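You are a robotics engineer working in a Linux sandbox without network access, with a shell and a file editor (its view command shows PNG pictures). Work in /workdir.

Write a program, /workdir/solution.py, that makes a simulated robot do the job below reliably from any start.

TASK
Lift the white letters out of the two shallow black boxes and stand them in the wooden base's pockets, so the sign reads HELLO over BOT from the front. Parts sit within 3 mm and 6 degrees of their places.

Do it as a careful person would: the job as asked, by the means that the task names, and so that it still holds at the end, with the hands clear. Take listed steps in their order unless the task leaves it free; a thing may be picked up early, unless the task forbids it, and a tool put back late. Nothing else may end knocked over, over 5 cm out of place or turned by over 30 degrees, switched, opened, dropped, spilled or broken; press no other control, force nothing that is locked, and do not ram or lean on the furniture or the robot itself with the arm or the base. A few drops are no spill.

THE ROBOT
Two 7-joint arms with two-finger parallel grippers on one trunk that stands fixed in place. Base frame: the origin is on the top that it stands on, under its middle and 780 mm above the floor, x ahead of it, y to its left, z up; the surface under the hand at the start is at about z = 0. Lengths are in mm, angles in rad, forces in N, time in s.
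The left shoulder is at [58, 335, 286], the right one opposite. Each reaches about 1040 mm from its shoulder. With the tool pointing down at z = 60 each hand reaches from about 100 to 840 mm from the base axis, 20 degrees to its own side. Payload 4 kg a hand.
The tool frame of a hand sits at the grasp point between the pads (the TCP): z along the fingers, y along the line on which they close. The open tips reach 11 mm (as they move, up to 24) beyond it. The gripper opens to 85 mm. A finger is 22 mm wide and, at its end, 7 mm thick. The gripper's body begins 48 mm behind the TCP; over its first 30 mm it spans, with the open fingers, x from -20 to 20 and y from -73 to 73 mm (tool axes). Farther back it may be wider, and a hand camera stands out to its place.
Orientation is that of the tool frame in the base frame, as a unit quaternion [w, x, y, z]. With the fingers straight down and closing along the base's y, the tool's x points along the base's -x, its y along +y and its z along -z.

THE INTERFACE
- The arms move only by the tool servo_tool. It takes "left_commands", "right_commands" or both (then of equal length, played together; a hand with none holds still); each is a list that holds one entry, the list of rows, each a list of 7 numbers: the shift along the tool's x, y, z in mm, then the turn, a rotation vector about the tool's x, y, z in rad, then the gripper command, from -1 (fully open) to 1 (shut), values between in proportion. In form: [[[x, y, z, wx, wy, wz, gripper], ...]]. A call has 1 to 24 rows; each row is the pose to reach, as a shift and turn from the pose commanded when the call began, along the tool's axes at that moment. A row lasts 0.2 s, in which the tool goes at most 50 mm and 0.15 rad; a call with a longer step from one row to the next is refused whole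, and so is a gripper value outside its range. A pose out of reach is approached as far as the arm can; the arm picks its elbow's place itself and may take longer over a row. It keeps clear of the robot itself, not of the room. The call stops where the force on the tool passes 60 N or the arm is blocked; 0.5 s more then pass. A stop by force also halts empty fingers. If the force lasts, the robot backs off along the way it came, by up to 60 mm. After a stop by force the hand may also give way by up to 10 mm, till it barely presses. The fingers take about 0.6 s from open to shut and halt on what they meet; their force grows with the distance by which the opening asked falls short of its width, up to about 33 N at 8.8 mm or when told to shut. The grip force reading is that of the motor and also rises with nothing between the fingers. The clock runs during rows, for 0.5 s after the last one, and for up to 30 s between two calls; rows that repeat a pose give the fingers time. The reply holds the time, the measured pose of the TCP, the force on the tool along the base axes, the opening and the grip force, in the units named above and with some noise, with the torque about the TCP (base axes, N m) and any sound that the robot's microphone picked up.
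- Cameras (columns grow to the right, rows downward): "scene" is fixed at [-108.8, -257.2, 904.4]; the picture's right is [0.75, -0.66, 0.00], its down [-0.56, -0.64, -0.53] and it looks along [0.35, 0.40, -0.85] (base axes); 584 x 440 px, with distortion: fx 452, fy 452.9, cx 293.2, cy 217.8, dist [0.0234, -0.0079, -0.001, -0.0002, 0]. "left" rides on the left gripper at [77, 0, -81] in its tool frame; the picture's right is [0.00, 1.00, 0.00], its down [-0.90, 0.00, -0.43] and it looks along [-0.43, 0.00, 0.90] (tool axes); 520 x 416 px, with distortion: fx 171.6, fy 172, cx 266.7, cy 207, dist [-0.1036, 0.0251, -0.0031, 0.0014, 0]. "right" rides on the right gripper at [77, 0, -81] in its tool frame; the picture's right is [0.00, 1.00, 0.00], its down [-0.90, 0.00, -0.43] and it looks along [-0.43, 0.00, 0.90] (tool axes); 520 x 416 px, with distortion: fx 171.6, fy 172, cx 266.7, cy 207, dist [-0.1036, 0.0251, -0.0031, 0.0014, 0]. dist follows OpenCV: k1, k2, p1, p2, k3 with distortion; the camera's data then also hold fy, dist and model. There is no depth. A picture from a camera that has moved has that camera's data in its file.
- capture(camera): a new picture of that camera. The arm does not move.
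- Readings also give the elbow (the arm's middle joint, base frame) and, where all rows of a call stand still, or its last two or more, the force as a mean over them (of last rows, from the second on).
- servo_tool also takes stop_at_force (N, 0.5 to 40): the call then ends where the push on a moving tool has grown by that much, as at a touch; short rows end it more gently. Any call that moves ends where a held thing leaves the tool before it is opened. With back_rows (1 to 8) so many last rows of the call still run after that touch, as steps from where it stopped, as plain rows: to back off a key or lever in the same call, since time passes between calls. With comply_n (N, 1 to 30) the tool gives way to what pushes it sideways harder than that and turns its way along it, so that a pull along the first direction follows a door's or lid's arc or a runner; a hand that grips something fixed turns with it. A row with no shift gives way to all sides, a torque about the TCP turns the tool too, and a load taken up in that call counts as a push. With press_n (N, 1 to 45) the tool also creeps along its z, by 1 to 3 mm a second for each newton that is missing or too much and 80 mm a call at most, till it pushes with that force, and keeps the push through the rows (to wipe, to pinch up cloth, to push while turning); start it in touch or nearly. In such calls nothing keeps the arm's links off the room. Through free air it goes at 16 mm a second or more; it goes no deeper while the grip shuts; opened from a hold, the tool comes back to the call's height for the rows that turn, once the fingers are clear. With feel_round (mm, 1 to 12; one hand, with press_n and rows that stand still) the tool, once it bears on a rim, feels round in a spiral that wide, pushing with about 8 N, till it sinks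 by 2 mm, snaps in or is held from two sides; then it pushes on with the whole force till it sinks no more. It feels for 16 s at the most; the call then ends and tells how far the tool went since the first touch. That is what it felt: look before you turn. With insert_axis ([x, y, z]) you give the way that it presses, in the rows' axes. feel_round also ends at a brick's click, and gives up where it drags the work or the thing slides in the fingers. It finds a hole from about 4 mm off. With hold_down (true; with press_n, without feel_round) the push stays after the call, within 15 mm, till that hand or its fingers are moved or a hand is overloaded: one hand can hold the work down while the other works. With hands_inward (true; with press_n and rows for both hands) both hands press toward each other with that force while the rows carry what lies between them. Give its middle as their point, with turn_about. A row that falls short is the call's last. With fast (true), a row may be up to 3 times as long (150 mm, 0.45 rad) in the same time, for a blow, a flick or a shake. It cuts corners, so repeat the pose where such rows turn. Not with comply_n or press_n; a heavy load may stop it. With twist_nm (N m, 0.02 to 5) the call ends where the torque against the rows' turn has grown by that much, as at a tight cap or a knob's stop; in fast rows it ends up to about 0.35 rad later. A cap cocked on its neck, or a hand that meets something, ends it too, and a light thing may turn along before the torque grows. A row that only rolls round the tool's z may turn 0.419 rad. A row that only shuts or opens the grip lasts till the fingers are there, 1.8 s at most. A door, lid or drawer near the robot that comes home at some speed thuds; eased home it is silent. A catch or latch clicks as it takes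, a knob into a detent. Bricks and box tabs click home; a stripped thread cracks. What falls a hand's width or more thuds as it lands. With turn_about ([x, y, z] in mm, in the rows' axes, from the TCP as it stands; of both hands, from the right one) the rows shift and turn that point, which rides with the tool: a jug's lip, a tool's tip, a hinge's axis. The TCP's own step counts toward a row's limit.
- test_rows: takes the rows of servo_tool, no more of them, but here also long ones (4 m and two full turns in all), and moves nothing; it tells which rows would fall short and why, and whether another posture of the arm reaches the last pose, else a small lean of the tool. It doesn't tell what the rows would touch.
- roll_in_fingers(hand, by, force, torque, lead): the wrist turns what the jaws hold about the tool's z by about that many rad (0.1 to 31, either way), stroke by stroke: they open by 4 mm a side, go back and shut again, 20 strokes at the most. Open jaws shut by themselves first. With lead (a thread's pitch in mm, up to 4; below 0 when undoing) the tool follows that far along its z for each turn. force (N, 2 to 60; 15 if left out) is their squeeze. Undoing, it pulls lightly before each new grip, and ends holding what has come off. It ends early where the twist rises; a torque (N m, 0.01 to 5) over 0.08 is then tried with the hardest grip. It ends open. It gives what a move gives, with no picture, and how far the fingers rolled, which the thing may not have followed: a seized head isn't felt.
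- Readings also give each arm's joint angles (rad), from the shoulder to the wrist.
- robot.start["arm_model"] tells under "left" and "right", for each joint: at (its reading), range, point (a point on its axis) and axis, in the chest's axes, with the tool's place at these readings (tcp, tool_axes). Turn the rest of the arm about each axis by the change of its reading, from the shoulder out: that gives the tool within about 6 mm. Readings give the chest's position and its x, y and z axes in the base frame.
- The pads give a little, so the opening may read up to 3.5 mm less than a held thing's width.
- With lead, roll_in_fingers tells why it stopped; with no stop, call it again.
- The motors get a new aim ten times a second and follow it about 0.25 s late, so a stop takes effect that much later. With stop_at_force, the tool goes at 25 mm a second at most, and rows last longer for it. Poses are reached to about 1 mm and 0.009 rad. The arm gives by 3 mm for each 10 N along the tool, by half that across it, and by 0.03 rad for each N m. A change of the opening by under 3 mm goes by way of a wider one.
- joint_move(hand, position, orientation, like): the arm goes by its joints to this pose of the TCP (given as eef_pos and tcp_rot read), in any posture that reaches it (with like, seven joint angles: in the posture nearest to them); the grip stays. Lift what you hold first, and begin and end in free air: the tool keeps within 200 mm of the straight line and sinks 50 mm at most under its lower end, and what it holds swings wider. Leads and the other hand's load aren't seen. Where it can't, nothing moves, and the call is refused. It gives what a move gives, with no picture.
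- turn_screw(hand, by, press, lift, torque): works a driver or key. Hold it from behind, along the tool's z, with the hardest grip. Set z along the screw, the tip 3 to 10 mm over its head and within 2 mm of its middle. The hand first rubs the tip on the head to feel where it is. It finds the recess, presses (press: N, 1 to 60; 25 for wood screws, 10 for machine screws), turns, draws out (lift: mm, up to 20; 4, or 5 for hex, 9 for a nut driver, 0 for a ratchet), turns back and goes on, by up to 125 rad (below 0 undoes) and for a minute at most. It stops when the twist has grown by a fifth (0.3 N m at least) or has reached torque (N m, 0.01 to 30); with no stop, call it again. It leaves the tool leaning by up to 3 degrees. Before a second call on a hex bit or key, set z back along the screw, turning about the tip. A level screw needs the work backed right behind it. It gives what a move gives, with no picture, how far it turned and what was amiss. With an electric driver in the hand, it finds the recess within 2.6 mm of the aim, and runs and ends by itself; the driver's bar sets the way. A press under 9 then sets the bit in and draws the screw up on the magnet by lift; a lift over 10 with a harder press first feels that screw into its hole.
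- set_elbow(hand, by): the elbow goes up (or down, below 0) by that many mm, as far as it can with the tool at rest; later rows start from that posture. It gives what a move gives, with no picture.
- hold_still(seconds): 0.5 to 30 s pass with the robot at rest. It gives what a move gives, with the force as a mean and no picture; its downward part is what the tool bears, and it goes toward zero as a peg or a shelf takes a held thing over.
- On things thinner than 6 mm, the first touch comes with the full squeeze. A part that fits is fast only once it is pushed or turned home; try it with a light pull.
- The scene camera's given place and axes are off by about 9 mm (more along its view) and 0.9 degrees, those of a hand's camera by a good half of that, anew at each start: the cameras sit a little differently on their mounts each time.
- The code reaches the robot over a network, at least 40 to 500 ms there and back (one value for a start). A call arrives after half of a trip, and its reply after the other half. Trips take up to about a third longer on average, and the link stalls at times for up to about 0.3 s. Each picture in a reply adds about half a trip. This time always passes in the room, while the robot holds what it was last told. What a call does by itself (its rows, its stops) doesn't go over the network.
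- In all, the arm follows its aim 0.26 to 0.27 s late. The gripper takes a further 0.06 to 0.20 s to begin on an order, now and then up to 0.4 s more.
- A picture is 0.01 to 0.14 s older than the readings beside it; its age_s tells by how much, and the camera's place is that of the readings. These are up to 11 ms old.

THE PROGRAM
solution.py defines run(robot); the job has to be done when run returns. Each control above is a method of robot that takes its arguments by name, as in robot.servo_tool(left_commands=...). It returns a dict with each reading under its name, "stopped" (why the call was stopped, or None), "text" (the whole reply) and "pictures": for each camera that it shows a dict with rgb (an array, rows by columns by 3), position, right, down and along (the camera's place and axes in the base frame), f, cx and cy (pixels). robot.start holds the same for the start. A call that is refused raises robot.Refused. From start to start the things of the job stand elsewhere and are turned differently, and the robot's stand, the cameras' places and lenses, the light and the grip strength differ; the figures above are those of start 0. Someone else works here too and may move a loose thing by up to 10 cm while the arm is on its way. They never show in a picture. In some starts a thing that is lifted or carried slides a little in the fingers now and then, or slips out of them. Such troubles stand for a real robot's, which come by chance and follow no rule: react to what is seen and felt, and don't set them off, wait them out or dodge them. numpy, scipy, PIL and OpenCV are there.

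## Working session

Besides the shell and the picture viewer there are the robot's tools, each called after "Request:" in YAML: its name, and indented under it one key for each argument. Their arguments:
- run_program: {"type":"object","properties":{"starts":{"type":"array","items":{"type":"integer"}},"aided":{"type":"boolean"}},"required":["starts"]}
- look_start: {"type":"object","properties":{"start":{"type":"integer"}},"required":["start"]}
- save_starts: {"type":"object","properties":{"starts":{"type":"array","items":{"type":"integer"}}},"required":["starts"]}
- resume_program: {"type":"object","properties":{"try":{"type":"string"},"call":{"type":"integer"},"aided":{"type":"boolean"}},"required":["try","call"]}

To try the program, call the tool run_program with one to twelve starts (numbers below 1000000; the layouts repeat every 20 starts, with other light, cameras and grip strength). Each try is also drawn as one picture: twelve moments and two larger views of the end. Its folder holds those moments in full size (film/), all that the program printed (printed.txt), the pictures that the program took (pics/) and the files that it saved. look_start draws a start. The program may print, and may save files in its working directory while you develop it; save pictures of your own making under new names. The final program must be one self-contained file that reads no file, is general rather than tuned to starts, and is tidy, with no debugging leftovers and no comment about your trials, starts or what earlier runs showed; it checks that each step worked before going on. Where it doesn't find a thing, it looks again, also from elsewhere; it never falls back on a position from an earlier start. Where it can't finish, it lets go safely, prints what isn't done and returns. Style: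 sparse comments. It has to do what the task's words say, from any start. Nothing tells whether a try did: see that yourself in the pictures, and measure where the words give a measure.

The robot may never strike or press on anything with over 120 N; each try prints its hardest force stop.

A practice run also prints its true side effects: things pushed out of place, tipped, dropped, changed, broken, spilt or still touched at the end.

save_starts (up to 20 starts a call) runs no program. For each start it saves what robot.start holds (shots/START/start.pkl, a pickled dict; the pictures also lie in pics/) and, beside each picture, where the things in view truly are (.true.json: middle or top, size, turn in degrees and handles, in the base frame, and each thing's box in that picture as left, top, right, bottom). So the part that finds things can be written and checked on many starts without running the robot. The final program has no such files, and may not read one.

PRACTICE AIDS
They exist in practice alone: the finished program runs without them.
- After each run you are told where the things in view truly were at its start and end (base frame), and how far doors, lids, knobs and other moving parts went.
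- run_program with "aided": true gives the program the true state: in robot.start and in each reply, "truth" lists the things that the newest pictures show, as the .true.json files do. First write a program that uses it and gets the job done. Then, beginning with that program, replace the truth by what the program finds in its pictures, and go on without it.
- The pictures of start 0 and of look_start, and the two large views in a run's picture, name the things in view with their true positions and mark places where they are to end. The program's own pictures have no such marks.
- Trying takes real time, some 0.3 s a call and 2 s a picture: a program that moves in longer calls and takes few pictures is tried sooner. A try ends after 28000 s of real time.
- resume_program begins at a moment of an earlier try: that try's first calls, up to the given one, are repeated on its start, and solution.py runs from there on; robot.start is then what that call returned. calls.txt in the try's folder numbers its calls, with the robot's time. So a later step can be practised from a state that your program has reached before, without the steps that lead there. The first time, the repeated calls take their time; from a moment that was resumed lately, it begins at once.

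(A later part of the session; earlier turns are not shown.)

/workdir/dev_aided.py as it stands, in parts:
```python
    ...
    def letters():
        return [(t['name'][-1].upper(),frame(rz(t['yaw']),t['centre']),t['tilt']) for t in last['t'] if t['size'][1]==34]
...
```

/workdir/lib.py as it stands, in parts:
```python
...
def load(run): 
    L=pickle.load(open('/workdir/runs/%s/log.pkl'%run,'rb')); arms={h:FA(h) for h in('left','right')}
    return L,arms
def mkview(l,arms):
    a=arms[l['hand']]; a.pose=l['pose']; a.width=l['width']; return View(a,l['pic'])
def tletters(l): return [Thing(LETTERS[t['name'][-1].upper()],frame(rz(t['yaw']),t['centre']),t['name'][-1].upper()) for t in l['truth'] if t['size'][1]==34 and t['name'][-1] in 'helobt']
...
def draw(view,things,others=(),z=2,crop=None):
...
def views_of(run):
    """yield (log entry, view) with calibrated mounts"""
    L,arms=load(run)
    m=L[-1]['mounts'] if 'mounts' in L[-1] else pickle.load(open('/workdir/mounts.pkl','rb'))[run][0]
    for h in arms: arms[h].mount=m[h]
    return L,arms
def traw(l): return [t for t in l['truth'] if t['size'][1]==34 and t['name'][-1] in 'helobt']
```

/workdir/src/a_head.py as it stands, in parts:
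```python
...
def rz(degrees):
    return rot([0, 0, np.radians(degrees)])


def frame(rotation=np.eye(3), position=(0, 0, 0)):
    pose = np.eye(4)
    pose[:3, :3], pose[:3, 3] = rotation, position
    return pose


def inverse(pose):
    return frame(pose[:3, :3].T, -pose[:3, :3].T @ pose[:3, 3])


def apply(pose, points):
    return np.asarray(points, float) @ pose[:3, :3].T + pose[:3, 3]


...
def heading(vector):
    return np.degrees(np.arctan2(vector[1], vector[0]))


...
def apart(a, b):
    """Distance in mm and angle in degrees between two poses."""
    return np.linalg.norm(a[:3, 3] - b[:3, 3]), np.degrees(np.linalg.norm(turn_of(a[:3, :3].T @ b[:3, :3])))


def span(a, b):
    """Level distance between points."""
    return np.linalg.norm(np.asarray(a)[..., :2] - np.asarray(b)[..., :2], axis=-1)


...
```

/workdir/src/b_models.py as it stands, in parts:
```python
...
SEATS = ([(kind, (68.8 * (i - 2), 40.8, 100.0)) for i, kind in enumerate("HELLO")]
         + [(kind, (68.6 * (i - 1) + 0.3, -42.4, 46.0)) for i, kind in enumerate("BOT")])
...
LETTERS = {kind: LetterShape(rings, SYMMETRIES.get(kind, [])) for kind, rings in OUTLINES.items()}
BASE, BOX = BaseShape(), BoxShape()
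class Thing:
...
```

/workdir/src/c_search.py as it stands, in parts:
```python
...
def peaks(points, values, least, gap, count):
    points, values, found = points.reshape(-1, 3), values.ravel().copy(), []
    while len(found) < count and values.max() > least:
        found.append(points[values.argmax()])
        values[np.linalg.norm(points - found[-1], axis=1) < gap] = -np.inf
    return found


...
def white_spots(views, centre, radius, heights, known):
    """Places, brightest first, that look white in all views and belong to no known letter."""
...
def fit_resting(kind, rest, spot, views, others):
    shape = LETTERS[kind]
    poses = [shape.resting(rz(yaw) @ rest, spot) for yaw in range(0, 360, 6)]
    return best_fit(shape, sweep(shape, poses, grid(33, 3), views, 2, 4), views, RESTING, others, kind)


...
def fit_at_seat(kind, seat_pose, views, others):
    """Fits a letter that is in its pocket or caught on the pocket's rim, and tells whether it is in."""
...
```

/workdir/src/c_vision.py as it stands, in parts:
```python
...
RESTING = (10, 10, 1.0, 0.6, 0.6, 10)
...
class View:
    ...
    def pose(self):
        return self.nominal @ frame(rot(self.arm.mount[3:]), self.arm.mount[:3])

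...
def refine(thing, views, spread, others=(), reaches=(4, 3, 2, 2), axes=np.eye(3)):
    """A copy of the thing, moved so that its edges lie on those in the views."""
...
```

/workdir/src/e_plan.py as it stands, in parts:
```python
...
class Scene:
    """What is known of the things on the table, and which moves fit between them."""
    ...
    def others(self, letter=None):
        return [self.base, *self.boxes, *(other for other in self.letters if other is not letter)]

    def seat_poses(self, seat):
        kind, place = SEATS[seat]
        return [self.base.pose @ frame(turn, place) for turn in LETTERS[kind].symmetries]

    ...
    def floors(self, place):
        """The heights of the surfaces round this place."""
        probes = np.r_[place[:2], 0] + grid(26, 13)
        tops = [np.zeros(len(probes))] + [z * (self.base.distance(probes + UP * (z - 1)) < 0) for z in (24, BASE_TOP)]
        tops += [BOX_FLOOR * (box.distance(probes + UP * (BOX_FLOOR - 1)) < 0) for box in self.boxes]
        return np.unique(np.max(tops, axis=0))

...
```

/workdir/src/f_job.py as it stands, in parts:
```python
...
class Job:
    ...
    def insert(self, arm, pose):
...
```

View /workdir/runs/009_start311/film.png

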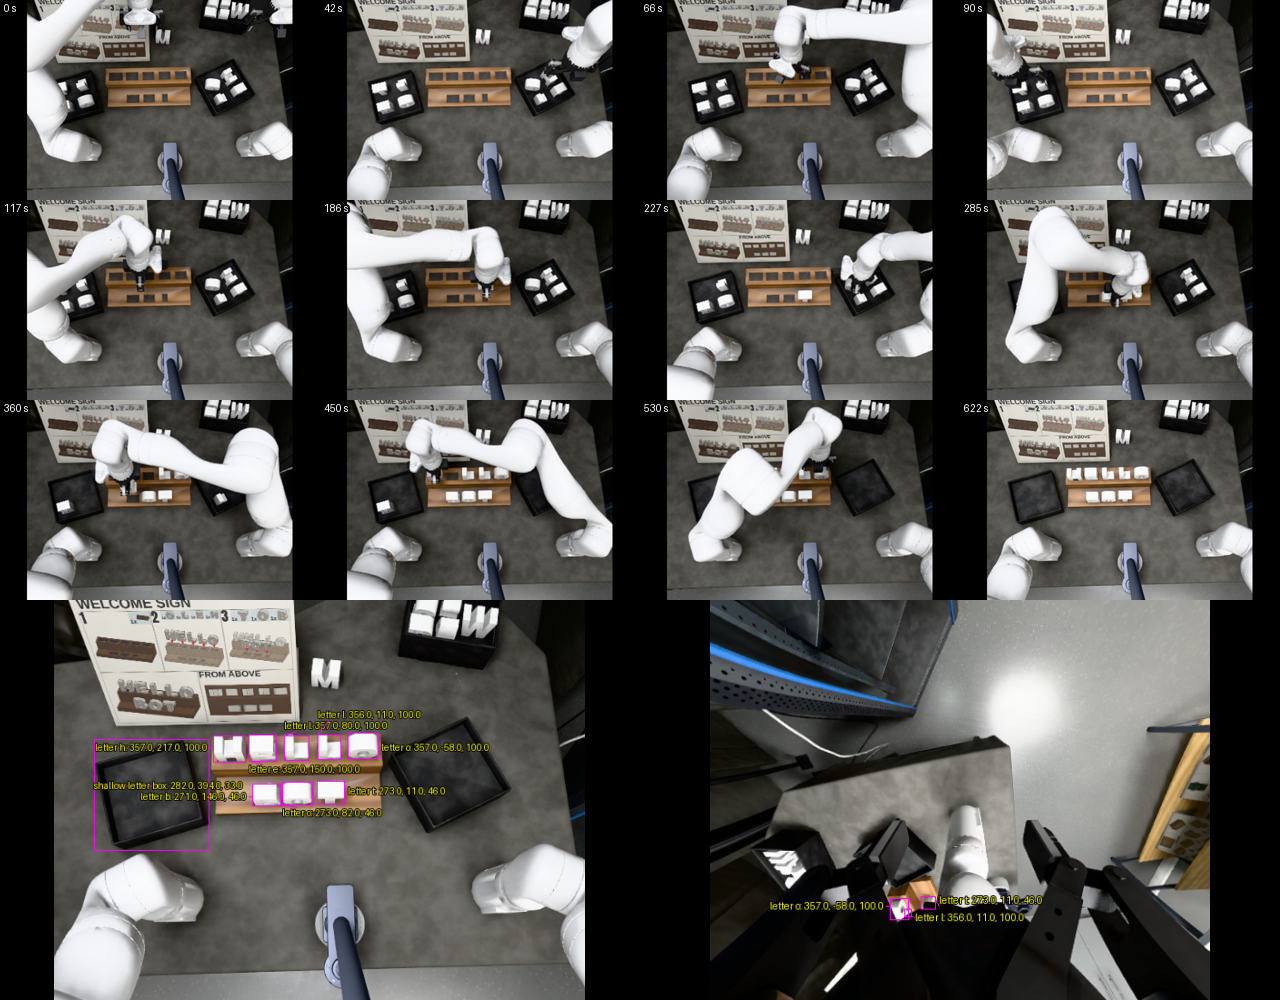

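```bash
cd /workdir && cat > fin.py <<'EOF'
import sys
from lib import *
for run in sys.argv[1:]:
    L=pickle.load(open(run+'/log.pkl','rb')); T={}
    for l in L[-6:]:
        for t in l['truth'] or []: T[t['name'],round(t['centre'][0]/30),round(t['centre'][1]/30)]=t
    B=[t for l in L for t in l['truth'] if t['name']=='stepped sign base']; b=B[-1]
    P=frame(rz(b['yaw']),[*b['centre'][:2],0]); out=[]
    for t in T.values():
        if t['size'][1]==34 and t['name'][-1] in 'helobt':
            p=apply(inverse(P),t['centre']); s=min(range(8),key=lambda s:np.linalg.norm(p-SEATS[s][1]))
            out.append((s,'%s%s t%s'%(SEATS[s][0],(p-SEATS[s][1]).round(1)[:2],t['tilt'])))
    est=apply(inverse(P),L[-1]['base'][:3,3])
    print(run[-3:],b['centre'][:2],b['yaw'],'est',est[:2].round(1),round(heading(L[-1]['base'][:3,0])-b['yaw'],2),' '.join(o for _,o in sorted(out)))
print(t)
EOF
python fin.py runs/009_*; sed -n 112,135p runs/009_start311/trace.txt | cut -c1-250; sed -n 195,240p runs/009_start311/trace.txt | cut -c1-250
```

```text
301 [315.0, 30.0] -90.0 est [ 0.8 -0.5] 0.14 H[-0.4  0.2] t0 E[0.8 0.2] t0 L[ 1.  -0.8] t0 L[0.2 0.2] t0 O[1.4 0.2] t0 B[ 0.3 -0.6] t0 O[ 0.7 -0.6] t0 T[1.1 0.4] t0
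302 [315.0, 130.0] -90.0 est [-0. -0.] -0.06 H[0.6 0.2] t0 E[-0.2  0.2] t0 L[-1.   0.2] t0 L[0.2 1.2] t0 O[0.4 0.2] t0 B[0.3 0.4] t0 O[0.7 0.4] t0 T[-0.9  0.4] t0
304 [315.0, -70.0] -90.0 est [ 0.4 -0.4] -0.31 H[0.6 0.2] t0 E[0.8 0.2] t0 L[ 0.  -0.8] t0 L[ 0.2 -0.8] t0 O[ 0.4 -0.8] t0 B[0.3 0.4] t0 O[0.7 0.4] t0 T[ 0.1 -0.6] t0
305 [315.0, -20.0] -90.0 est [ 0.1 -0.4] -0.19 H[-0.4  1.2] t0 E[ 0.8 -0.8] t0 L[ 0.  -0.8] t0 L[1.2 0.2] t0 O[-0.6 -0.8] t0 B[ 0.3 -0.6] t0 O[-0.3 -0.6] t0 T[1.1 0.4] t0
306 [315.0, 80.0] -90.0 est [-0.8 -0.4] -0.36 H[-1.4  0.2] t0 E[-1.2  0.2] t0 L[1.  0.2] t0 L[-0.8 -0.8] t0 O[-1.6 -0.8] t0 B[-1.7  0.4] t0 O[-1.3 -0.6] t0 T[-0.9 -1.6] t0
308 [313.0, -20.0] -90.0 est [-0.1 -1.2] -0.08 H[-0.4 -1.8] t0 E[-0.2 -0.8] t0 L[ 0.  -0.8] t0 L[1.2 0.2] t0 O[0.4 0.2] t0 B[ 0.3 -1.6] t0 O[-0.3 -1.6] t0 T[ 0.1 -1.6] t0
309 [315.0, 80.0] -90.0 est [ 0.1 -0.4] 0.05 H[-0.4  0.2] t0 E[0.8 1.2] t0 L[ 1.  -0.8] t0 L[0.2 0.2] t0 O[-0.6 -0.8] t0 B[ 0.3 -0.6] t0 O[-0.3  0.4] t0 T[ 0.1 -0.6] t0
311 [315.0, 80.0] -90.0 est [0.  0.7] -0.13 H[0.6 1.2] t0 E[-1.2  1.2] t0 L[0.  1.2] t0 L[0.2 0.2] t0 O[0.4 1.2] t0 B[ 2.3 -1.6] t0 O[-2.3  0.4] t0 T[0.1 0.4] t0
{'name': 'letter box', 'centre': [666.0, -283.0, 47.0], 'size': [221.0, 140.0, 94.0], 'yaw': -102.0, 'tilt': 0, 'foot_top_z': [0.0, 94.0]}
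127 t335 l servo_tool<move<park<use<pick [ 24.1 527.4 339. ] w85 F[ 0.3 -0.4 -0.9] J[-0.7 -0.4  0.7  2.   0.2  1.5 -0.5] 
128 t340 r servo_tool<move<use<pick [ 259.9 -329.1  320.8] w85 F[-0.5  0.3  0.7] J[ 0.  -0.3  0.   2.   0.   1.4 -0. ] 
129 t345 r servo_tool<move<travel<pick [ 289.9 -299.7  174.6] w45 F[ 0.7 -0.2 -0.1] J[ 0.3  0.   0.2  2.3 -0.   0.8  1.9] 
130 t347 r servo_tool<move<travel<pick [ 289.5 -300.3  134.2] w45 F[ 0.3  0.5 -0.2] J[ 0.3  0.1  0.2  2.4 -0.   0.6  2. ] 
132 t350 r servo_tool<creep<pick [ 289.6 -298.6  101.5] w45 F[ 0.4  0.2 -0.5] J[ 0.3  0.2  0.2  2.5 -0.1  0.4  2. ] 
134 t352 r servo_tool<grip<pick [ 289.7 -298.5  101.6] w34 F[ 0.9 -0.3 -0.2] J[ 0.3  0.2  0.2  2.5 -0.1  0.4  2. ] 
135 t354 r servo_tool<move [ 289.4 -297.8  235.9] w34 F[-0.1  0.5 -0.3] J[ 0.3 -0.1  0.2  2.2  0.   1.   1.8] 
   hold [-3.   0.  34.8] 0.2
137 t360 r servo_tool<move<travel<put [274.4 150.9 232.5] w34 F[-0.7 -0.1  0.1] J[ 1.1  0.6 -0.2  1.3  0.1  1.3  0.4] 
138 t362 r servo_tool<move<travel<put [273.1 150.4 118.6] w34 F[-0.2 -0.3 -0.3] J[ 1.1  0.7 -0.1  1.5  0.1  1.   0.3] 
   hold [-3.   0.  34.8] 0.3
140 t365 r servo_tool<creep<insert<put [272.3 151.6  94.3] w34 F[ 1.  -0.2  0.2] J[ 1.1  0.7 -0.1  1.5  0.1  0.9  0.3] 
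141 t367 r servo_tool<creep<insert<put [275.2 151.1  89.7] w34 F[ 0.8 -0.9  0.3] J[ 1.1  0.7 -0.1  1.5  0.1  0.9  0.3] ["stopped in row 4 (right hand): the force on the tool changed by as much as was asked; the commanded pose now lies on the row's li
142 t368 r servo_tool<press_down<insert<put [274.9 151.7  89.5] w34 F[-1.  -1.3  9.5] J[ 1.1  0.7 -0.1  1.5  0.1  0.9  0.3] 
143 t374 r servo_tool<press_down<insert<put [271.3 149.3  81.5] w34 F[ 0.7 -0.9  0.8] J[ 1.1  0.7 -0.1  1.5  0.1  0.9  0.3] ['the right tool went since the first touch: [-3.6, -2.3, -8.0]', 'stopped in row 5 (right hand): it sank and bears again, or 
   hold [-3.   0.  34.8] 0.3
145 t376 r servo_tool<grip<let_go<put [271.4 149.3  81.4] w42 F[ 0.6 -0.1 -0.1] J[ 1.1  0.7 -0.1  1.5  0.1  0.9  0.3] 
146 t378 r servo_tool<move<let_go<put [271.4 149.4 118. ] w41 F[0.1 0.  0. ] J[ 1.1  0.7 -0.1  1.5  0.1  0.9  0.3] 
   recheck B [273.4 148.4  46. ] 5 True
   base was [315.7  80.    0. ] -90.13
148 t382 r servo_tool<move<travel<look<look_at_base [288.5  79.3 179.1] w85 F[-0.2  0.1 -0.4] J[ 1.2  0.5  0.3  1.6 -0.1  1.  -0.9] 
150 t387 r servo_tool<move<travel<look<look_at_base [315.7  53.1 182. ] w85 F[-0.5  0.  -0.1] J[ 0.9  0.5 -0.1  1.6  0.1  1.   0.5] 
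152 t390 r servo_tool<move<travel<look<look_at_base [339.4  66.9 180.6] w85 F[ 0.3 -0.4  0.1] J[ 0.7  0.6 -0.4  1.6  0.2  1.1  1.5] 
   base [315.7  80.    0. ] -90.13
219 t530 l servo_tool<move<travel<look<inspect [356.3 -31.1 164.3] w85 F[ 0.6 -0.1 -0.3] J[ 1.2  0.5  0.5  1.7 -0.3  1.  -0.6] 
220 t532 l joint_move<swing<straighten<travel<look<inspect [356.8 -31.4 169.4] w85 F[-0.8  1.1 -0.5] J[ 0.9  0.5  0.   1.6 -0.   1.  -0.9] 
221 t533 l servo_tool<move<travel<look<inspect [355.6 -29.9 163.7] w85 F[0.2 0.2 0.8] J[ 0.9  0.5  0.   1.7 -0.   1.  -0.9] 
223 t535 l servo_tool<move<travel<look<inspect [357.8  80.6 166.1] w85 F[ 0.5  0.  -0.1] J[ 0.7  0.4  0.   1.9 -0.   0.9 -0.7] 
225 t537 l servo_tool<move<travel<look<inspect [356.  187.4 161.6] w85 F[0.1 0.6 0.5] J[ 0.5  0.3  0.1  2.1 -0.   0.8 -0.4] 
   recheck T [273.1  11.2  46. ] 7 True
   recheck O [356.2 -57.7 100. ] 4 True
   recheck O [273.5  80.9  46.8] None True
   recheck L [356.3  11.1 100. ] 3 True
   recheck B [273.4 148.4  46. ] 5 True
   recheck L [356.5  79.9 100. ] 2 True
   recheck H [356.8 217.5 100. ] 0 True
   recheck E [356.7 148.7 100. ] 1 True
   == left O [273.5  80.9  46.8] -> 6 [273.3  79.8  46. ] grasp [11.   0.  16.3] 34 lean 6.0
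227 t551 l servo_tool<move<travel<pick [275.9  73.4 176.9] w45 F[0.  0.6 0.1] J[ 0.6  0.3 -0.3  2.   0.2  1.   0.5] 
228 t552 l servo_tool<move<travel<pick [276.1  71.  170. ] w45 F[0.1 0.4 0. ] J[ 0.6  0.3 -0.3  2.   0.2  0.9  0.5] 
230 t558 l servo_tool<creep<pick [273.5  72.3  81.8] w45 F[0.3 0.9 0.6] J[ 0.7  0.5 -0.3  2.1  0.3  0.7  0.4] 
231 t560 l servo_tool<creep<pick [274.2  70.2  64.7] w45 F[ 0.1 -0.9  0.4] J[ 0.7  0.6 -0.3  2.1  0.3  0.6  0.4] 
233 t562 l servo_tool<grip<pick [273.4  70.   64.6] w34 F[-0.7  0.4  0.1] J[ 0.7  0.6 -0.3  2.1  0.3  0.6  0.4] 
234 t565 l servo_tool<move [273.7  69.8 219.4] w34 F[ 0.  -0.9 -0.1] J[ 0.6  0.3 -0.4  1.9  0.1  1.1  0.5] 
   hold [-10.1   0.   19.3] 4.7
236 t567 l servo_tool<move<travel<put [273.7  66.4 217.2] w34 F[-0.1 -0.2 -0.1] J[ 0.7  0.3 -0.4  1.8  0.2  1.2  0.4] 
237 t569 l servo_tool<move<travel<put [274.   66.5 101.8] w34 F[-0.7 -0.6  0.2] J[ 0.8  0.5 -0.3  2.   0.3  0.8  0.3] 
   hold [-10.1   0.   19.3] 0.2
239 t572 l servo_tool<creep<insert<put [272.9  66.7  74.7] w34 F[ 0.5 -0.3 -0.5] J[ 0.8  0.6 -0.3  2.   0.3  0.7  0.3] 
240 t573 l servo_tool<creep<insert<put [272.7  66.9  70. ] w34 F[-2.5  0.2  0.4] J[ 0.8  0.6 -0.3  2.   0.3  0.7  0.3] ["stopped in row 4 (left hand): the force on the tool changed by as much as was asked; the commanded pose now lies on the row's lin
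241 t575 l servo_tool<press_down<insert<put [272.6  66.7  63.5] w34 F[-3.5  1.  10.2] J[ 0.8  0.6 -0.3  2.   0.4  0.7  0.3] 
   hold [-10.1   0.   19.3] 0.3
243 t577 l servo_tool<grip<let_go<put [272.7  66.8  63.6] w41 F[ 0.3 -0.2 -0.4] J[ 0.8  0.6 -0.3  2.   0.4  0.7  0.3] 
244 t580 l servo_tool<move<let_go<put [273.2  68.4 166.9] w41 F[-0.2 -0.5 -0.1] J[ 0.7  0.4 -0.3  1.9  0.2  1.   0.4] 
   recheck O [273.3  79.8  46. ] 6 True
246 t585 l servo_tool<move<travel<look<inspect [292.6 189.2 175.9] w85 F[-0.1  0.2 -0.7] J[ 0.3  0.  -0.5  2.4  0.3  0.6  2.2] 
248 t587 l servo_tool<move<travel<look<inspect [291.   80.  175.8] w85 F[ 0.1 -0.8  0.1] J[ 0.5  0.2 -0.6  2.2  0.5  0.7  1.7] 
249 t589 l joint_move<swing<straighten<travel<look<inspect [291.4  79.8 182.5] w85 F[ 0.1  0.3 -0.2] J[ 1.   0.2 -0.   2.2  0.3  0.7  1.9] 
250 t590 l servo_tool<move<travel<look<inspect [290.4  81.  177.1] w85 F[0.4 0.1 0.8] J[ 1.   0.2 -0.   2.2  0.4  0.7  1.9] 
252 t592 l servo_tool<move<travel<look<inspect [290.6 -29.6 177.8] w85 F[-0.7  0.4  0.6] J[ 1.1  0.4 -0.1  1.9  0.4  0.8  1.7] 
254 t598 l servo_tool<move<travel<look<inspect [336.5 -32.  165.9] w85 F[ 0.3 -0.3 -0.3] J[ 1.2  0.6  0.4  1.6 -0.2  1.1  0.3] 
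255 t601 l servo_tool<move<travel<look<inspect [356.6 -28.7 164.8] w85 F[ 0.4  0.3 -0.7] J[ 1.3  0.6  0.6  1.7 -0.4  1.  -0.5] 
256 t604 l joint_move<swing<straighten<travel<look<inspect [356.7 -28.8 173.4] w85 F[0.1 0.2 0.4] J[ 0.9  0.5  0.   1.6  0.   1.  -0.9] 
257 t605 l servo_tool<move<travel<look<inspect [355.7 -30.3 163.6] w85 F[ 0.3 -0.3 -0.7] J[ 0.9  0.5  0.   1.7  0.   1.  -0.9] 
259 t607 l servo_tool<move<travel<look<inspect [356.4  80.1 164.3] w85 F[ 0.8  0.7 -0.3] J[ 0.7  0.4  0.   1.9 -0.   0.9 -0.7] 
261 t609 l servo_tool<move<travel<look<inspect [357.  189.5 164. ] w85 F[-0.3 -0.2 -0.5] J[ 0.5  0.2  0.   2.1 -0.   0.8 -0.4] 
   recheck T [273.1  11.2  46. ] 7 True
   recheck O [356.2 -57.7 100. ] 4 True
   recheck L [356.3  11.1 100. ] 3 True
   recheck B [273.4 148.4  46. ] 5 True
```

```bash
cd /workdir && ls start0 start0/pics shots/0 shots/0/pics; cat start0/pics/000_scene.json; python -c "
import json
d=json.load(open('shots/0/pics/000_scene.true.json')); print({k:(v if k!='things' else v[:2]) for k,v in d.items()})"
```

```text
shots/0:
pics
start.pkl

shots/0/pics:
000_left.json
000_left.png
000_left.true.json
000_right.json
000_right.png
000_right.true.json
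000_scene.json
000_scene.png
000_scene.true.json

start0:
pics

start0/pics:
000_left.json
000_left.png
000_right.json
000_right.png
000_scene.json
000_scene.png
{"position": [-108.8, -257.2, 904.4], "right": [0.7541, -0.6568, 0.0], "down": [-0.5582, -0.6409, -0.5269], "along": [0.3461, 0.3973, -0.8499], "f": 452.0, "cx": 293.2, "cy": 217.8, "fy": 452.9, "dist": [0.0234, -0.0079, -0.001, -0.0002, 0], "model": "radial", "age_s": 0.109}{'time_s': 0.0, 'things': [{'name': 'letter h', 'centre': [282.0, -226.0, 66.0], 'size': [57.0, 34.0, 60.0], 'yaw': 164.0, 'tilt': 0, 'foot_top_z': [36.0, 96.0], 'box': [418, 309, 463, 348]}, {'name': 'letter e', 'centre': [193.0, 532.0, 66.0], 'size': [50.0, 34.0, 60.0], 'yaw': -80.0, 'tilt': 0, 'foot_top_z': [36.0, 96.0], 'box': [159, 113, 188, 144]}]}
```

View /workdir/start0/pics/000_scene.png

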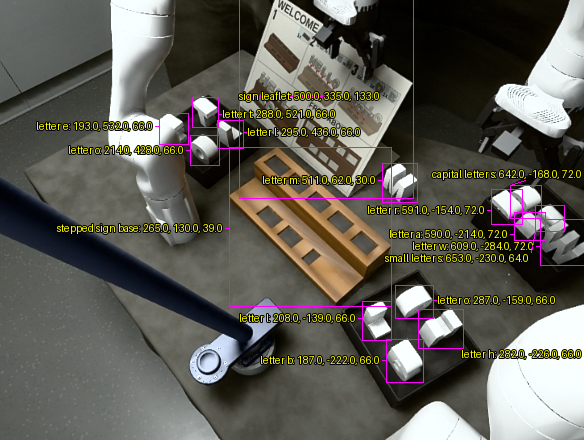

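```bash
cd /workdir && cat > ins.py <<'EOF'
from lib import *
import re
E=[]
for run in sorted(glob.glob('runs/009_*')):
    L=pickle.load(open(run+'/log.pkl','rb')); byn={l['n']:l for l in L}; lines=open(run+'/trace.txt').read().split('\n')
    rows={}
    for line in lines:
        m=re.match(r'(\d+) t\d+ (\w) (\S+) \[([^\]]*)\]',line)
        if m: rows[int(m[1])]=(m[3],np.array(m[4].split(),float),line)
    for n,l in byn.items():
        if l['tag'].startswith('track<insert'):
            hold=l['hold']; sc=Scene(Thing(BASE,l['base']),[]); cur=l['pose']@hold
            P=min((p for s in range(8) for p in sc.seat_poses(s)),key=lambda p:sum(apart(p,cur))); g=(P@inverse(hold))[:3,3]
            k=n-1; seq=[]
            while 'insert' in rows.get(k,('',))[0]: seq.insert(0,rows[k][1]-g); k-=1
            seq.insert(0,rows[k-1][1]-g)
            t=min(traw(l),key=lambda t:span(t['centre'],cur[:3,3])) if traw(l) else None
            print(run[-3:],l['held'],l['hand'][0],' '.join(str(s.round(1)) for s in seq),'| hold err',t and (cur[:3,3]-t['centre']).round(1)); E.append(seq[:3])
E=np.array(E); print(E.mean(0),E.std(0)); print(np.corrcoef(E[:,:,0].T),np.corrcoef(E[:,:,1].T))
EOF
python ins.py
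```

```text
301 T l [-1.2  1.8 38.2] [ 1.3 -1.6 12.9] [0.2 0.8 0.1] | hold err [-0.5  1.   0.1]
301 O r [-2.3 -0.9 38.3] [ 2.3  1.1 12.4] [ 0.1 -1.   0.8] | hold err [-0.2 -0.3  0.8]
301 B r [ 0.3 -1.3 37.8] [ 0.4  0.6 13.3] [-0.2  1.2 -0.3] | hold err [-0.3 -0.4 -0.2]
301 H r [-0.6  0.8 38.1] [ 1.1  0.5 13. ] [0.9 0.6 0.8] | hold err [-0.1 -0.5  0.7]
301 L r [-0.7 -1.2 35.9] [ 0.3  0.8 13. ] [0.1 0.6 1.1] | hold err [-0.4  0.1  1.1]
301 O r [-1.   1.3 36.9] [ 1.3  0.4 13.6] [-0.5 -0.2  1.4] | hold err [-0.4 -0.2  1.6]
301 L l [-0.8  0.1 37.5] [ 1.6  1.2 13.5] [ 0.1 -0.5  7.3] [0.2 0.3 6.6] [0.  0.5 0.3] | hold err [0.4 1.  0.2]
301 E l [-0.6 -0.7 37.9] [ 0.2  0.  12.9] [0.5 0.9 0. ] | hold err [-0.3  1.1 -0. ]
301 E l [ 1.4  9.5 -3.3] [ 1.   9.1 17.7] | hold err [ 1.1  9.9 -2.8]
301 E l [-0.4 -0.5 20.9] [-0.2  0.3 13.3] [1.  0.6 0.1] | hold err [-0.6 -0.2  0.1]
302 O l [-0.2  1.  36.7] [ 0.  -1.  14.3] [ 0.1 -0.6 -0.2] | hold err [-0.2  0.1 -0.2]
302 T l [ 0.5 -0.2 36.9] [-1.7 -0.5 13.7] [0.4 0.  0.2] | hold err [-0.1  0.2  0.2]
302 O r [ 0.7  0.1 36.6] [-0.8 -0.1 13.9] [0.4 0.5 0.8] | hold err [0.2 0.8 0.7]
302 L r [-0.9  0.2 37.5] [-0.5 -0.7 13.2] [0.8 0.3 0.9] | hold err [-0.4  0.4  0.9]
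302 B r [ 0.9  0.  38.3] [-0.4 -0.5 13.1] [ 0.2  0.5 -0.6] | hold err [-0.3  0.7 -0.5]
302 E l [ 0.4 -0.2 38.3] [-0.7  0.1 12.7] [-0.3  0.3 -0.3] | hold err [-0.3  0.1 -0.3]
302 L l [-0.3  0.9 37.7] [ 0.3 -0.7 13.1] [0.2 0.6 0.3] | hold err [ 0.2 -0.5  0.3]
302 H r [-0.7 -0.1 39. ] [ 0.5  0.5 11.8] [ 0.4 -0.   0.9] | hold err [0.3 0.5 0.8]
304 O l [-0.4  0.2 37. ] [ 0.3 -0.1 13.7] [ 0.3 -0.4  0.2] | hold err [-0.5  0.   0.2]
304 T l [-1.   1.7 33.5] [ 1.3 -0.6 12.9] [ 0.9 -0.2 -0.1] | hold err [-0.4 -0.3 -0.1]
304 L l [-2.1 -0.5 38.1] [ 1.2  0.6 13.6] [ 0.5 -0.5  1.7] | hold err [ 0.5 -1.   1.7]
304 O r [-0.8  1.7 33.7] [ 0.2 -0.7 12.2] [0.6 0.5 1. ] | hold err [0.3 1.1 0.9]
304 B r [-1.   0.9 30.8] [-1.  -0.6 13.4] [1.1 1.  7.3] [-0.2  0.6 -0.4] | hold err [-0.5 -0.5 -0.4]
304 H r [ 0.9 -1.6 38.1] [-0.6  2.3 12. ] [0.3 0.3 0.6] | hold err [0.5 0.2 0.7]
304 L r [ 0.2 -0.8 38.5] [ 0.3 -0.3 12.4] [-0.2  1.3  0.7] | hold err [-0.9  0.7  0.7]
304 E l [-1.2 -3.  35.8] [ 0.6  0.4 12.4] [-0.2 -1.1 -0.4] | hold err [-0.3 -1.  -0.3]
305 T l [ 0.4  1.  38.8] [-1.5 -0.6 11.3] [ 0.6 -0.2  0.1] | hold err [-0.4  0.9  0.1]
305 O r [-1.1  0.9 38.9] [ 1.  -1.1 13. ] [0.2 0.4 0.7] | hold err [ 0.1 -0.5  0.6]
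305 B r [-0.1 -0.7 38.4] [-0.5  1.1 12.7] [ 0.2 -0.8 -0.1] | hold err [ 0.4 -0.5 -0. ]
305 L r [-1.1  0.6 37.4] [-0.1 -0.2 13.6] [ 0.1 -0.   0.8] | hold err [ 0.3 -0.2 -0.3]
305 H r [ 0.8 -0.2 38.2] [-1.1  0.2 13.3] [0.6 0.7 0.1] | hold err [-0.6  0.   0.2]
305 O l [-0.1  0.3 39. ] [ 0.9 -0.2 12.1] [-0.4  0.   1.2] | hold err [-0.1 -0.3  1.3]
305 L l [-0.6  0.7 38. ] [ 1.3  0.5 12.6] [0.1 0.1 6.8] [ 0.3 -0.2  1. ] | hold err [0.7 0.5 0.9]
305 E l [-0.7  1.3 38.4] [ 0.8 -1.1 12.8] [-0.3  0.5  0.7] | hold err [0.3 1.  0.7]
306 T l [-0.2 -0.3 36.8] [ 0.3  0.4 14.2] [-0.6 -1.2  0.2] | hold err [ 0.2 -0.1  0.1]
306 O r [ 0.7  0.6 37.3] [-1.2 -0.7 13.5] [ 0.7 -0.2  0.5] | hold err [ 0.2 -1.4  0.3]
306 L r [-1.  -0.6 38. ] [ 1.2  0.3 13.9] [0.  0.1 7.4] [0.2 0.2 0.2] | hold err [ 0.3 -0.2  0.2]
306 O l [-0.4 -0.1 37.3] [ 0.3 -0.4 13.4] [-0.4  0.2  0.4] | hold err [-0.2 -0.1  0.4]
306 L l [ 0.   0.8 37.1] [ 0.4  0.4 14.4] [-0.1 -0.2  6.9] [0.6 0.2 3.2] [1.5 3.  3.3] | hold err [-0.1 -1.7 -0.6]
306 L l [0.8 6.6 3.5] [ 0.9  6.8 25.4] | hold err [-0.7  1.4  0.9]
306 L l [ 0.9  6.8 25.4] [-0.   0.3 12.4] [ 0.2 -0.2  0.5] | hold err [-0.4  1.2  0.5]
306 H r [-0.3 -1.1 37.4] [ 0.4  0.2 13. ] [-0.2  0.2  0.2] | hold err [ 0.1 -0.8  0.3]
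306 E l [-0.5 -0.1 37.7] [ 0.5 -0.3 13.6] [ 0.2 -0.1  0.4] | hold err [ 0.1 -0.9  0.5]
306 B r [ 0.9 -0.2 36.9] [ 0.1  0.1 13.6] [ 0.  -0.3 -0.1] | hold err [-0.3 -0.7  0. ]
308 O l [ 2.1  1.  38.2] [-1.2 -0.7 13.2] [ 0.2 -0.4  3.4] [ 0.5 -0.9  3.3] [-2.9 -0.5  3.5] | hold err [-0.2 -0.4  3.5]
308 T l [ 0.2  0.1 37.3] [ 0.1  0.1 13.5] [ 0.  -0.9  0.5] | hold err [ 0.4 -0.8  0.3]
308 L l [-0.7 -1.5 34.2] [-0.4  1.2 11.4] [ 0.  -0.6  0.5] | hold err [-1.4  0.5  0.5]
308 O r [-0.3 -1.3 37.7] [ 0.4  1.4 13.3] [1.1 0.2 1.8] | hold err [-0.4  0.5  1.6]
308 B r [-0.1 -1.1 37.1] [-0.1  0.7 14. ] [-0.3 -0.5  0.1] | hold err [ 0.1 -0.   0.2]
308 H r [ 1.5  0.6 38.4] [-0.1 -1.5 13.5] [-0.3  0.5  0.6] | hold err [ 0.4 -0.   0.8]
308 E l [-0.1  0.8 37.6] [-0.4 -0.6 13.1] [-0.1  0.2  0.5] | hold err [-0.5 -0.   0.7]
308 L r [-0.3  1.6 37.9] [ 0.6 -1.1 11.8] [ 0.1 -0.6  0.7] | hold err [-0.1 -0.7 -0.2]
309 T l [-0.9 -1.7 38.7] [ 0.8  1.  11.8] [-0.2  0.3 -0.4] | hold err [ 0.1  0.3 -0.4]
309 O r [-0.1  0.  37.1] [ 0.6  0.  14.2] [-0.2  0.1  0.6] | hold err [ 0.4 -0.6  0.5]
309 B r [-0.5  0.1 38.3] [ 0.6  0.8 12.5] [0.2 0.  0. ] | hold err [0.4 0.2 0.1]
309 H r [ 0.5  1.2 38.7] [-0.9 -2.  11.6] [0.3 0.1 0. ] | hold err [-0.5 -0.4  0.1]
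309 L r [-0.4  0.9 37. ] [-1.3  0.3 13.6] [-0.1  0.4  1.4] | hold err [0.4 0.4 1.4]
309 E l [-1.9 -0.6 37.5] [ 1.7  0.3 13.7] [1.3 0.6 0.3] | hold err [-0.3  1.2  0.3]
309 O l [-1.8  1.2 38.6] [ 0.6 -0.2 12. ] [ 0.8 -0.2  1. ] | hold err [-0.1 -1.8  1. ]
309 L l [ 1.6  0.5 39.3] [-0.5  0.4 11.8] [0.5 0.6 0.7] | hold err [0.1 1.4 0.7]
311 T l [-0.5 -0.1 38.6] [ 0.7  0.3 12.8] [-0.2 -0.5  0.9] | hold err [-0.2 -0.3  0.9]
311 O r [-0.9 -0.  38.3] [-0.2  0.5 11.9] [0.3 0.1 0.6] | hold err [-0.5  0.5  0.6]
311 O l [ 0.4 -1.  39. ] [ 0.4  0.3 11.8] [-0.7 -0.1  1.1] | hold err [ 0.6 -1.3  1.1]
311 L l [-0.1 -0.5 38.5] [ 0.7  1.2 12.4] [-0.6  0.2  1.4] | hold err [-0.3 -0.7  0.4]
311 B r [-0.4 -0.8 37.8] [-1.2  0.4 13.5] [ 1.7 -0.1  8.9] [1.4 0.5 8.7] [-2.2 -1.9  0.7] | hold err [0.3 0.7 0.7]
311 L r [-1.4  0.4 38.3] [ 1.4 -0.1 13.9] [-0.   0.3  0.5] | hold err [0.5 0.2 0.6]
311 H r [-0.2 -0.5 38.1] [ 0.4 -0.6 12.6] [-0.2  0.4  1.1] | hold err [-0.3  0.9  1. ]
311 E l [ 0.4  0.1 37.6] [-0.  -0.5 13.1] [-0.1  0.1  7.3] [ 0.1 -0.   0.9] | hold err [-0.3 -0.3  0.9]
311 O l [ 0.7 -0.  38.5] [-0.4  0.2 11.4] [-0.6  0.4  6.7] [-0.7  0.2  0.2] | hold err [-0.5  1.   0.3]Traceback (most recent call last):
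  File "/workdir/ins.py", line 19, in <module>
    E=np.array(E); print(E.mean(0),E.std(0)); print(np.corrcoef(E[:,:,0].T),np.corrcoef(E[:,:,1].T))
ValueError: setting an array element with a sequence. The requested array has an inhomogeneous shape after 1 dimensions. The detected shape was (69,) + inhomogeneous part.
```

```bash
cd /workdir && cat > s7.py <<'EOF'
from lib import *
import sys
for run in sys.argv[1:]:
    L,arms=views_of(run.split('/')[-1]); I=[l for l in L if 'inspect' in l['tag']]
    for g in range(0,len(I),6):
        ls=I[g:g+6]; V=[mkview(l,arms) for l in ls]; l=ls[-1]; base=Thing(BASE,l['base']); sc=Scene(base,[])
        for k,p,s in l['letters']:
            t=Thing(LETTERS[k],p,k); t.seat=s; sc.letters.append(t)
        T=[t for x in ls for t in traw(x)]; out=[]
        for t in sorted(sc.letters,key=lambda t:t.seat):
            f,ok=fit_at_seat(t.kind,t.pose,V,sc.others(t)); tr=min(T,key=lambda r:np.linalg.norm(r['centre']-t.place))
            B=base.pose[:3,:3]; e=(f.place-t.place)@B; te=(tr['centre']-t.place)@B; up=f.pose[:3,2]@B
            out.append('%s %4.1f(%4.1f) %4.1f(%4.1f) z%4.1f r%4.1f p%4.1f(%d) m%.2f'%(t.kind,e[0],te[0],e[1],te[1],e[2],np.degrees(up[0]),np.degrees(up[1]),tr['tilt'],f.match))
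        print(run[-3:],ls[0]['hand']); print('   '+'\n   '.join(' | '.join(out[i:i+3]) for i in (0,3,6)))
EOF
python s7.py runs/009_*
```

```text
301 left
   H -0.0(-1.1) -0.3( 1.0) z-0.6 r 0.8 p-0.2(0) m0.69 | E  0.6( 0.1)  0.4( 0.8) z-0.4 r 0.5 p 0.2(0) m0.64 | L  0.8( 0.3) -0.5(-0.4) z-0.3 r-0.1 p 0.0(0) m0.72
   L  0.7(-0.5) -0.3( 0.5) z-0.5 r-0.6 p-0.6(0) m0.71 | O  1.7( 0.7)  0.2( 0.3) z-0.2 r-0.3 p-0.4(0) m0.74 | B  0.1(-0.6) -1.1( 0.0) z-0.2 r 0.4 p 0.0(0) m0.59
   O  0.7(-0.2) -0.8(-0.1) z 0.1 r-1.4 p-0.4(0) m0.64 | T  1.4( 0.2)  0.6( 0.7) z-0.1 r-1.5 p-1.1(0) m0.70
302 left
   H  0.4( 0.5)  0.3(-0.0) z-0.5 r 0.1 p-0.8(0) m0.81 | E  0.2(-0.3) -0.0( 0.0) z-0.4 r 0.1 p-0.3(0) m0.74 | L -0.7(-1.1)  0.1( 0.1) z-0.2 r-0.3 p-0.3(0) m0.83
   L  0.7( 0.1)  0.9( 1.2) z-0.2 r-0.6 p-0.5(0) m0.77 | O  0.2( 0.3)  0.6( 0.3) z 0.1 r-0.5 p-0.5(0) m0.76 | B  0.3( 0.3)  0.5( 0.3) z-0.4 r-0.2 p 0.0(0) m0.70
   O  0.3( 0.7)  0.5( 0.4) z-0.1 r-0.3 p-0.0(0) m0.80 | T -0.6(-0.9)  0.8( 0.4) z-0.3 r-0.6 p-0.2(0) m0.84
304 left
   H  0.4(-0.1)  0.1(-0.2) z-0.3 r-0.0 p-0.9(0) m0.80 | E  0.3( 0.1)  0.2( 0.2) z-0.4 r 0.0 p-0.7(0) m0.71 | L -0.4(-0.7) -0.7(-0.4) z 0.1 r-0.2 p-0.0(0) m0.77
   L  0.4(-0.5) -0.6(-0.1) z-0.1 r-0.6 p-0.2(0) m0.73 | O  0.0(-0.3) -0.7( 0.3) z-0.2 r-0.9 p 0.5(0) m0.80 | B -0.0( 0.1)  0.1( 0.4) z-0.2 r-0.3 p-0.1(0) m0.65
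   O  0.6( 0.5)  0.0( 0.8) z 0.0 r-0.1 p-0.0(0) m0.76 | T  0.2(-0.1) -0.2( 0.2) z-0.4 r-0.3 p 0.3(0) m0.78
305 left
   H -0.0(-0.7)  0.8( 1.1) z-0.2 r 0.1 p-0.9(0) m0.74 | E  0.8( 0.5) -0.5(-0.6) z-0.1 r 0.3 p-0.3(0) m0.69 | L  0.6(-0.3) -0.6(-0.4) z 0.1 r-0.2 p 0.2(0) m0.77
   L  0.9( 0.9)  0.1( 0.8) z-0.3 r-0.4 p-0.3(0) m0.75 | O -0.9(-0.9) -0.3( 0.0) z-0.0 r 0.1 p 0.2(0) m0.77 | B  0.2( 0.3)  0.1(-0.4) z-0.1 r 0.0 p-0.1(0) m0.63
   O -0.4(-0.3) -0.6(-0.2) z 0.3 r 0.5 p-0.2(0) m0.74 | T  1.0( 1.1)  0.5( 1.0) z-0.0 r-0.7 p-0.2(0) m0.78
306 right
   H -0.8(-1.0)  0.2(-0.3) z 0.1 r-0.7 p-1.0(0) m0.73 | E -0.8(-0.8)  0.1( 0.1) z 0.1 r 0.1 p-0.4(0) m0.67 | L  0.4( 1.4)  0.4( 0.6) z 0.3 r-0.4 p 0.5(0) m0.70
   L -0.5(-0.4) -0.8(-0.0) z 0.1 r-0.7 p-0.2(0) m0.67 | O -2.1(-1.2) -0.3( 0.4) z 0.3 r 1.2 p 0.3(0) m0.76 | B -1.7(-0.7)  0.5( 0.4) z 0.3 r 1.1 p-0.3(0) m0.61
   O -1.3(-0.3) -0.1(-0.2) z 0.2 r 0.6 p-0.4(0) m0.70 | T -0.4( 0.1) -0.9(-0.8) z-0.5 r-0.1 p-0.1(0) m0.74
308 right
   H -0.8(-0.5)  0.5(-0.7) z-0.4 r-0.2 p-1.2(0) m0.63 | E -0.3(-0.3)  0.1( 0.3) z-0.5 r-0.1 p-0.1(0) m0.58 | L -0.2(-0.1) -0.0( 0.4) z 0.1 r-0.7 p 0.5(0) m0.64
   L  0.9( 1.1)  0.2( 1.5) z-0.2 r-0.5 p 0.2(0) m0.63 | O  0.1( 0.3) -0.2( 1.6) z-0.1 r-0.6 p 0.8(0) m0.69 | B  0.0( 0.4)  0.2(-0.5) z 0.3 r 0.6 p 0.3(0) m0.49
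   O -0.1(-0.2) -1.0(-0.4) z 0.3 r 0.8 p 0.4(0) m0.55 | T -0.0( 0.2) -1.2(-0.3) z-0.7 r-0.4 p 0.7(0) m0.65
309 left
   H -0.4(-0.5) -0.5( 0.6) z-0.6 r 0.0 p-0.2(0) m0.78 | E  0.7( 0.7)  0.5( 1.6) z-0.5 r 0.1 p-0.1(0) m0.73 | L  0.8( 0.9) -0.8(-0.5) z-0.2 r-0.3 p-0.2(0) m0.79
   L -0.1( 0.1) -0.6( 0.5) z-0.4 r-0.5 p-0.4(0) m0.81 | O -0.1(-0.7) -0.6(-0.6) z 0.0 r-1.0 p-0.2(0) m0.79 | B -0.3( 0.1) -0.5(-0.2) z-0.5 r 0.8 p-0.1(0) m0.68
   O -0.4(-0.5) -0.3( 0.7) z 0.1 r-1.0 p-0.0(0) m0.73 | T  0.1(-0.1) -0.7(-0.3) z-0.2 r-0.6 p-0.3(0) m0.78
311 left
   H  0.5( 0.5)  1.0( 0.2) z 0.0 r 0.7 p-0.7(0) m0.68 | E -0.7(-1.3)  1.0( 0.3) z-0.2 r 0.5 p-0.3(0) m0.68 | L -0.0(-0.1)  0.7( 0.5) z 0.0 r-0.3 p-0.2(0) m0.73
   L -0.2( 0.1)  0.2(-0.3) z 0.1 r-0.5 p-0.3(0) m0.70 | O  0.1( 0.3)  1.0( 0.8) z 0.2 r-0.7 p-0.1(0) m0.72 | B  1.5( 2.4) -1.0(-2.4) z 0.3 r-0.1 p 1.0(0) m0.56
   O -1.1(-1.2)  0.2(-0.3) z 0.8 r-4.6 p 1.5(0) m0.63 | T -0.2( 0.2)  0.3(-0.1) z 0.1 r-0.7 p 1.0(0) m0.69
311 left
   H  0.3( 0.5)  1.0( 0.2) z-0.1 r 0.7 p-0.9(0) m0.65 | E -0.6(-1.3)  1.0( 0.3) z-0.3 r 0.2 p-0.4(0) m0.64 | L -0.0(-0.1)  0.8( 0.5) z-0.1 r-0.4 p 0.0(0) m0.72
   L -0.1( 0.1)  0.2(-0.3) z-0.0 r-0.5 p-0.5(0) m0.70 | O  0.2( 0.3)  1.0( 0.8) z 0.3 r-1.0 p 0.1(0) m0.73 | B  1.5( 2.4) -0.9(-2.4) z 0.2 r 0.3 p 1.1(0) m0.56
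   O -2.1(-2.2)  0.2(-0.3) z 0.6 r-2.9 p 1.3(0) m0.61 | T -0.1( 0.2)  0.3(-0.1) z 0.0 r-0.8 p 0.8(0) m0.69
```

```bash
cd /workdir && python - <<'EOF'
import pickle,glob,collections
C=collections.Counter()
for run in glob.glob('runs/00[5789]_*'):
    try: L=pickle.load(open(run+'/log.pkl','rb'))
    except Exception as e: continue
    for l in L:
        for t in l['truth'] or []:
            if t['size'][1]==34 and t['name'][-1] in 'helobt': C[t['tilt']]+=1
print(sorted(C.items()))
L=pickle.load(open('runs/009_start311/log.pkl','rb'))
last=None
for l in L:
    for t in l['truth']:
        if t['name']=='letter o' and abs(t['centre'][0]-273)<12 and abs(t['centre'][1]-80)<12 and t!=last:
            print(l['n'],l['tag'],t); last=t
EOF
```

```text
[(0, 11233), (1, 123), (2, 16), (3, 7), (4, 4), (5, 6), (6, 1), (7, 2), (8, 21), (10, 2), (16, 9), (17, 36), (18, 1), (36, 9), (37, 10), (180, 24)]
102 track<put {'name': 'letter o', 'centre': [274.0, 80.0, 84.0], 'size': [61.0, 34.0, 60.0], 'yaw': -90.0, 'tilt': 0, 'foot_top_z': [54.0, 114.0]}
105 track<insert<put {'name': 'letter o', 'centre': [272.0, 81.0, 46.0], 'size': [61.0, 34.0, 60.0], 'yaw': -90.0, 'tilt': 0, 'foot_top_z': [16.0, 76.0]}
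108 put {'name': 'letter o', 'centre': [273.0, 81.0, 46.0], 'size': [61.0, 34.0, 60.0], 'yaw': -90.0, 'tilt': 0, 'foot_top_z': [16.0, 76.0]}
235 track {'name': 'letter o', 'centre': [273.0, 80.0, 201.0], 'size': [61.0, 34.0, 60.0], 'yaw': -90.0, 'tilt': 1, 'foot_top_z': [171.0, 231.0]}
238 track<put {'name': 'letter o', 'centre': [274.0, 79.0, 84.0], 'size': [61.0, 34.0, 60.0], 'yaw': -91.0, 'tilt': 5, 'foot_top_z': [52.0, 117.0]}
242 track<insert<put {'name': 'letter o', 'centre': [273.0, 79.0, 46.0], 'size': [61.0, 34.0, 60.0], 'yaw': -90.0, 'tilt': 5, 'foot_top_z': [14.0, 79.0]}
245 put {'name': 'letter o', 'centre': [273.0, 82.0, 46.0], 'size': [61.0, 34.0, 60.0], 'yaw': -90.0, 'tilt': 0, 'foot_top_z': [16.0, 76.0]}
```

```bash
cd /workdir && cat > d1.py <<'EOF'
from lib import *
L,arms=views_of('009_start306')
R=[l for l in L if 'review' in l['tag']]; print([l['n'] for l in R])
ls=R[:3]; V=[mkview(l,arms) for l in ls]; l=ls[-1]
for x in ls: print([(t['name'][-1],t['centre'],t['yaw']) for t in traw(x) if t['centre'][1]<-150])
class J(Job):
    def __init__(s): s.missing=[]; s.fallen=set()
j=J(); 
class A: shoulder=np.array([58,335,286.])
j.scene=sc=Scene(Thing(BASE,l['base']),[A]); sc.boxes=[Thing(BOX,p) for p in l['boxes']]
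for k,p,s in l['letters']:
    t=Thing(LETTERS[k],p,k); t.seat=s
    if k!='B': sc.letters.append(t)
c=np.array([246.3,-287.7,66])
points,white=white_spots(V,c,125,range(15,125,12),sc.letters)
sp=peaks(points,white,0.3,42,6); print(sp,[white.ravel()[np.linalg.norm(points.reshape(-1,3)-s,axis=1).argmin()] for s in sp])
for spot in sp[:3]:
    for rest in LETTERS['B'].rests:
        for z in sc.floors(spot):
            f=fit_resting('B',rest,np.r_[spot[:2],z],V,sc.others()); print(spot,z,rest[2].round(1),f.place,round(f.match,2),round(f.score),round(f.seen))
T=[t for t in tletters(l) if t.kind=='B'][0]; f=refine(T,V,RESTING,sc.others()); print('true',f.match,f.score,f.seen)
cv2.imwrite('d1.png',np.hstack([draw(v,[f],sc.others(),crop=(c,110)) for v in V])[...,::-1])
EOF
python d1.py
```

```text
[95, 97, 99, 228, 230, 232]
[('h', [302.0, -326.0, 66.0], -116.0), ('l', [269.0, -212.0, 66.0], -120.0), ('b', [265.0, -265.0, 66.0], 163.0)]
[('h', [302.0, -326.0, 66.0], -116.0), ('l', [269.0, -212.0, 66.0], -120.0), ('b', [265.0, -265.0, 66.0], 163.0)]
[('h', [302.0, -326.0, 66.0], -116.0), ('l', [269.0, -212.0, 66.0], -120.0), ('b', [265.0, -265.0, 66.0], 163.0)]
[array([ 295.3, -325.7,   15. ]), array([ 259.3, -220.7,   27. ]), array([ 250.3, -256.7,   75. ]), array([ 271.3, -265.7,  111. ]), array([ 292.3, -331.7,  111. ]), array([ 274.3, -202.7,  111. ])] [np.float32(1.0), np.float32(1.0), np.float32(1.0), np.float32(0.99428535), np.float32(0.8151167), np.float32(0.74510217)]
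[ 295.3 -325.7   15. ] 36.0 [0. 0. 1.] [ 301.25 -323.82   66.4 ] 0.63 133 752
[ 295.3 -325.7   15. ] 36.0 [0. 1. 0.] [ 284.29 -338.33   52.59] 0.34 -68 649
[ 295.3 -325.7   15. ] 36.0 [ 0. -1.  0.] [ 303.88 -348.37   52.19] 0.39 -39 650
[ 295.3 -325.7   15. ] 36.0 [-1.   0.  -0.2] [ 302.62 -321.93   64.31] 0.53 59 753
[ 295.3 -325.7   15. ] 36.0 [-0.  0. -1.] [ 301.4  -323.91   66.53] 0.63 138 774
[ 295.3 -325.7   15. ] 36.0 [1. 0. 0.] [ 300.62 -326.75   63.08] 0.55 48 499
[ 259.3 -220.7   27. ] 36.0 [0. 0. 1.] [ 268.51 -190.61   66.22] 0.32 -125 1000
[ 259.3 -220.7   27. ] 36.0 [0. 1. 0.] [ 256.97 -197.26   51.29] 0.26 -169 903
[ 259.3 -220.7   27. ] 36.0 [ 0. -1.  0.] [ 252.69 -204.01   50.43] 0.31 -114 805
[ 259.3 -220.7   27. ] 36.0 [-1.   0.  -0.2] [ 266.12 -254.44   61.95] 0.23 -218 1005
[ 259.3 -220.7   27. ] 36.0 [-0.  0. -1.] [ 264.43 -223.08   66.55] 0.32 -121 931
[ 259.3 -220.7   27. ] 36.0 [1. 0. 0.] [ 256.22 -218.12   65.84] 0.27 -148 843
[ 250.3 -256.7   75. ] 36.0 [0. 0. 1.] [ 264.74 -264.23   66.31] 0.8 409 1181
[ 250.3 -256.7   75. ] 36.0 [0. 1. 0.] [ 264.68 -275.59   52.21] 0.22 -306 1335
[ 250.3 -256.7   75. ] 36.0 [ 0. -1.  0.] [ 258.97 -273.46   51.88] 0.23 -292 1336
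[ 250.3 -256.7   75. ] 36.0 [-1.   0.  -0.2] [ 266.86 -265.08   63.81] 0.42 -37 1118
[ 250.3 -256.7   75. ] 36.0 [-0.  0. -1.] [ 269.21 -265.44   66.64] 0.54 99 1151
[ 250.3 -256.7   75. ] 36.0 [1. 0. 0.] [ 268.77 -266.37   65.8 ] 0.43 -23 1016
true 0.7951218059066684 408.47149217522303 1181.2535846534274
```

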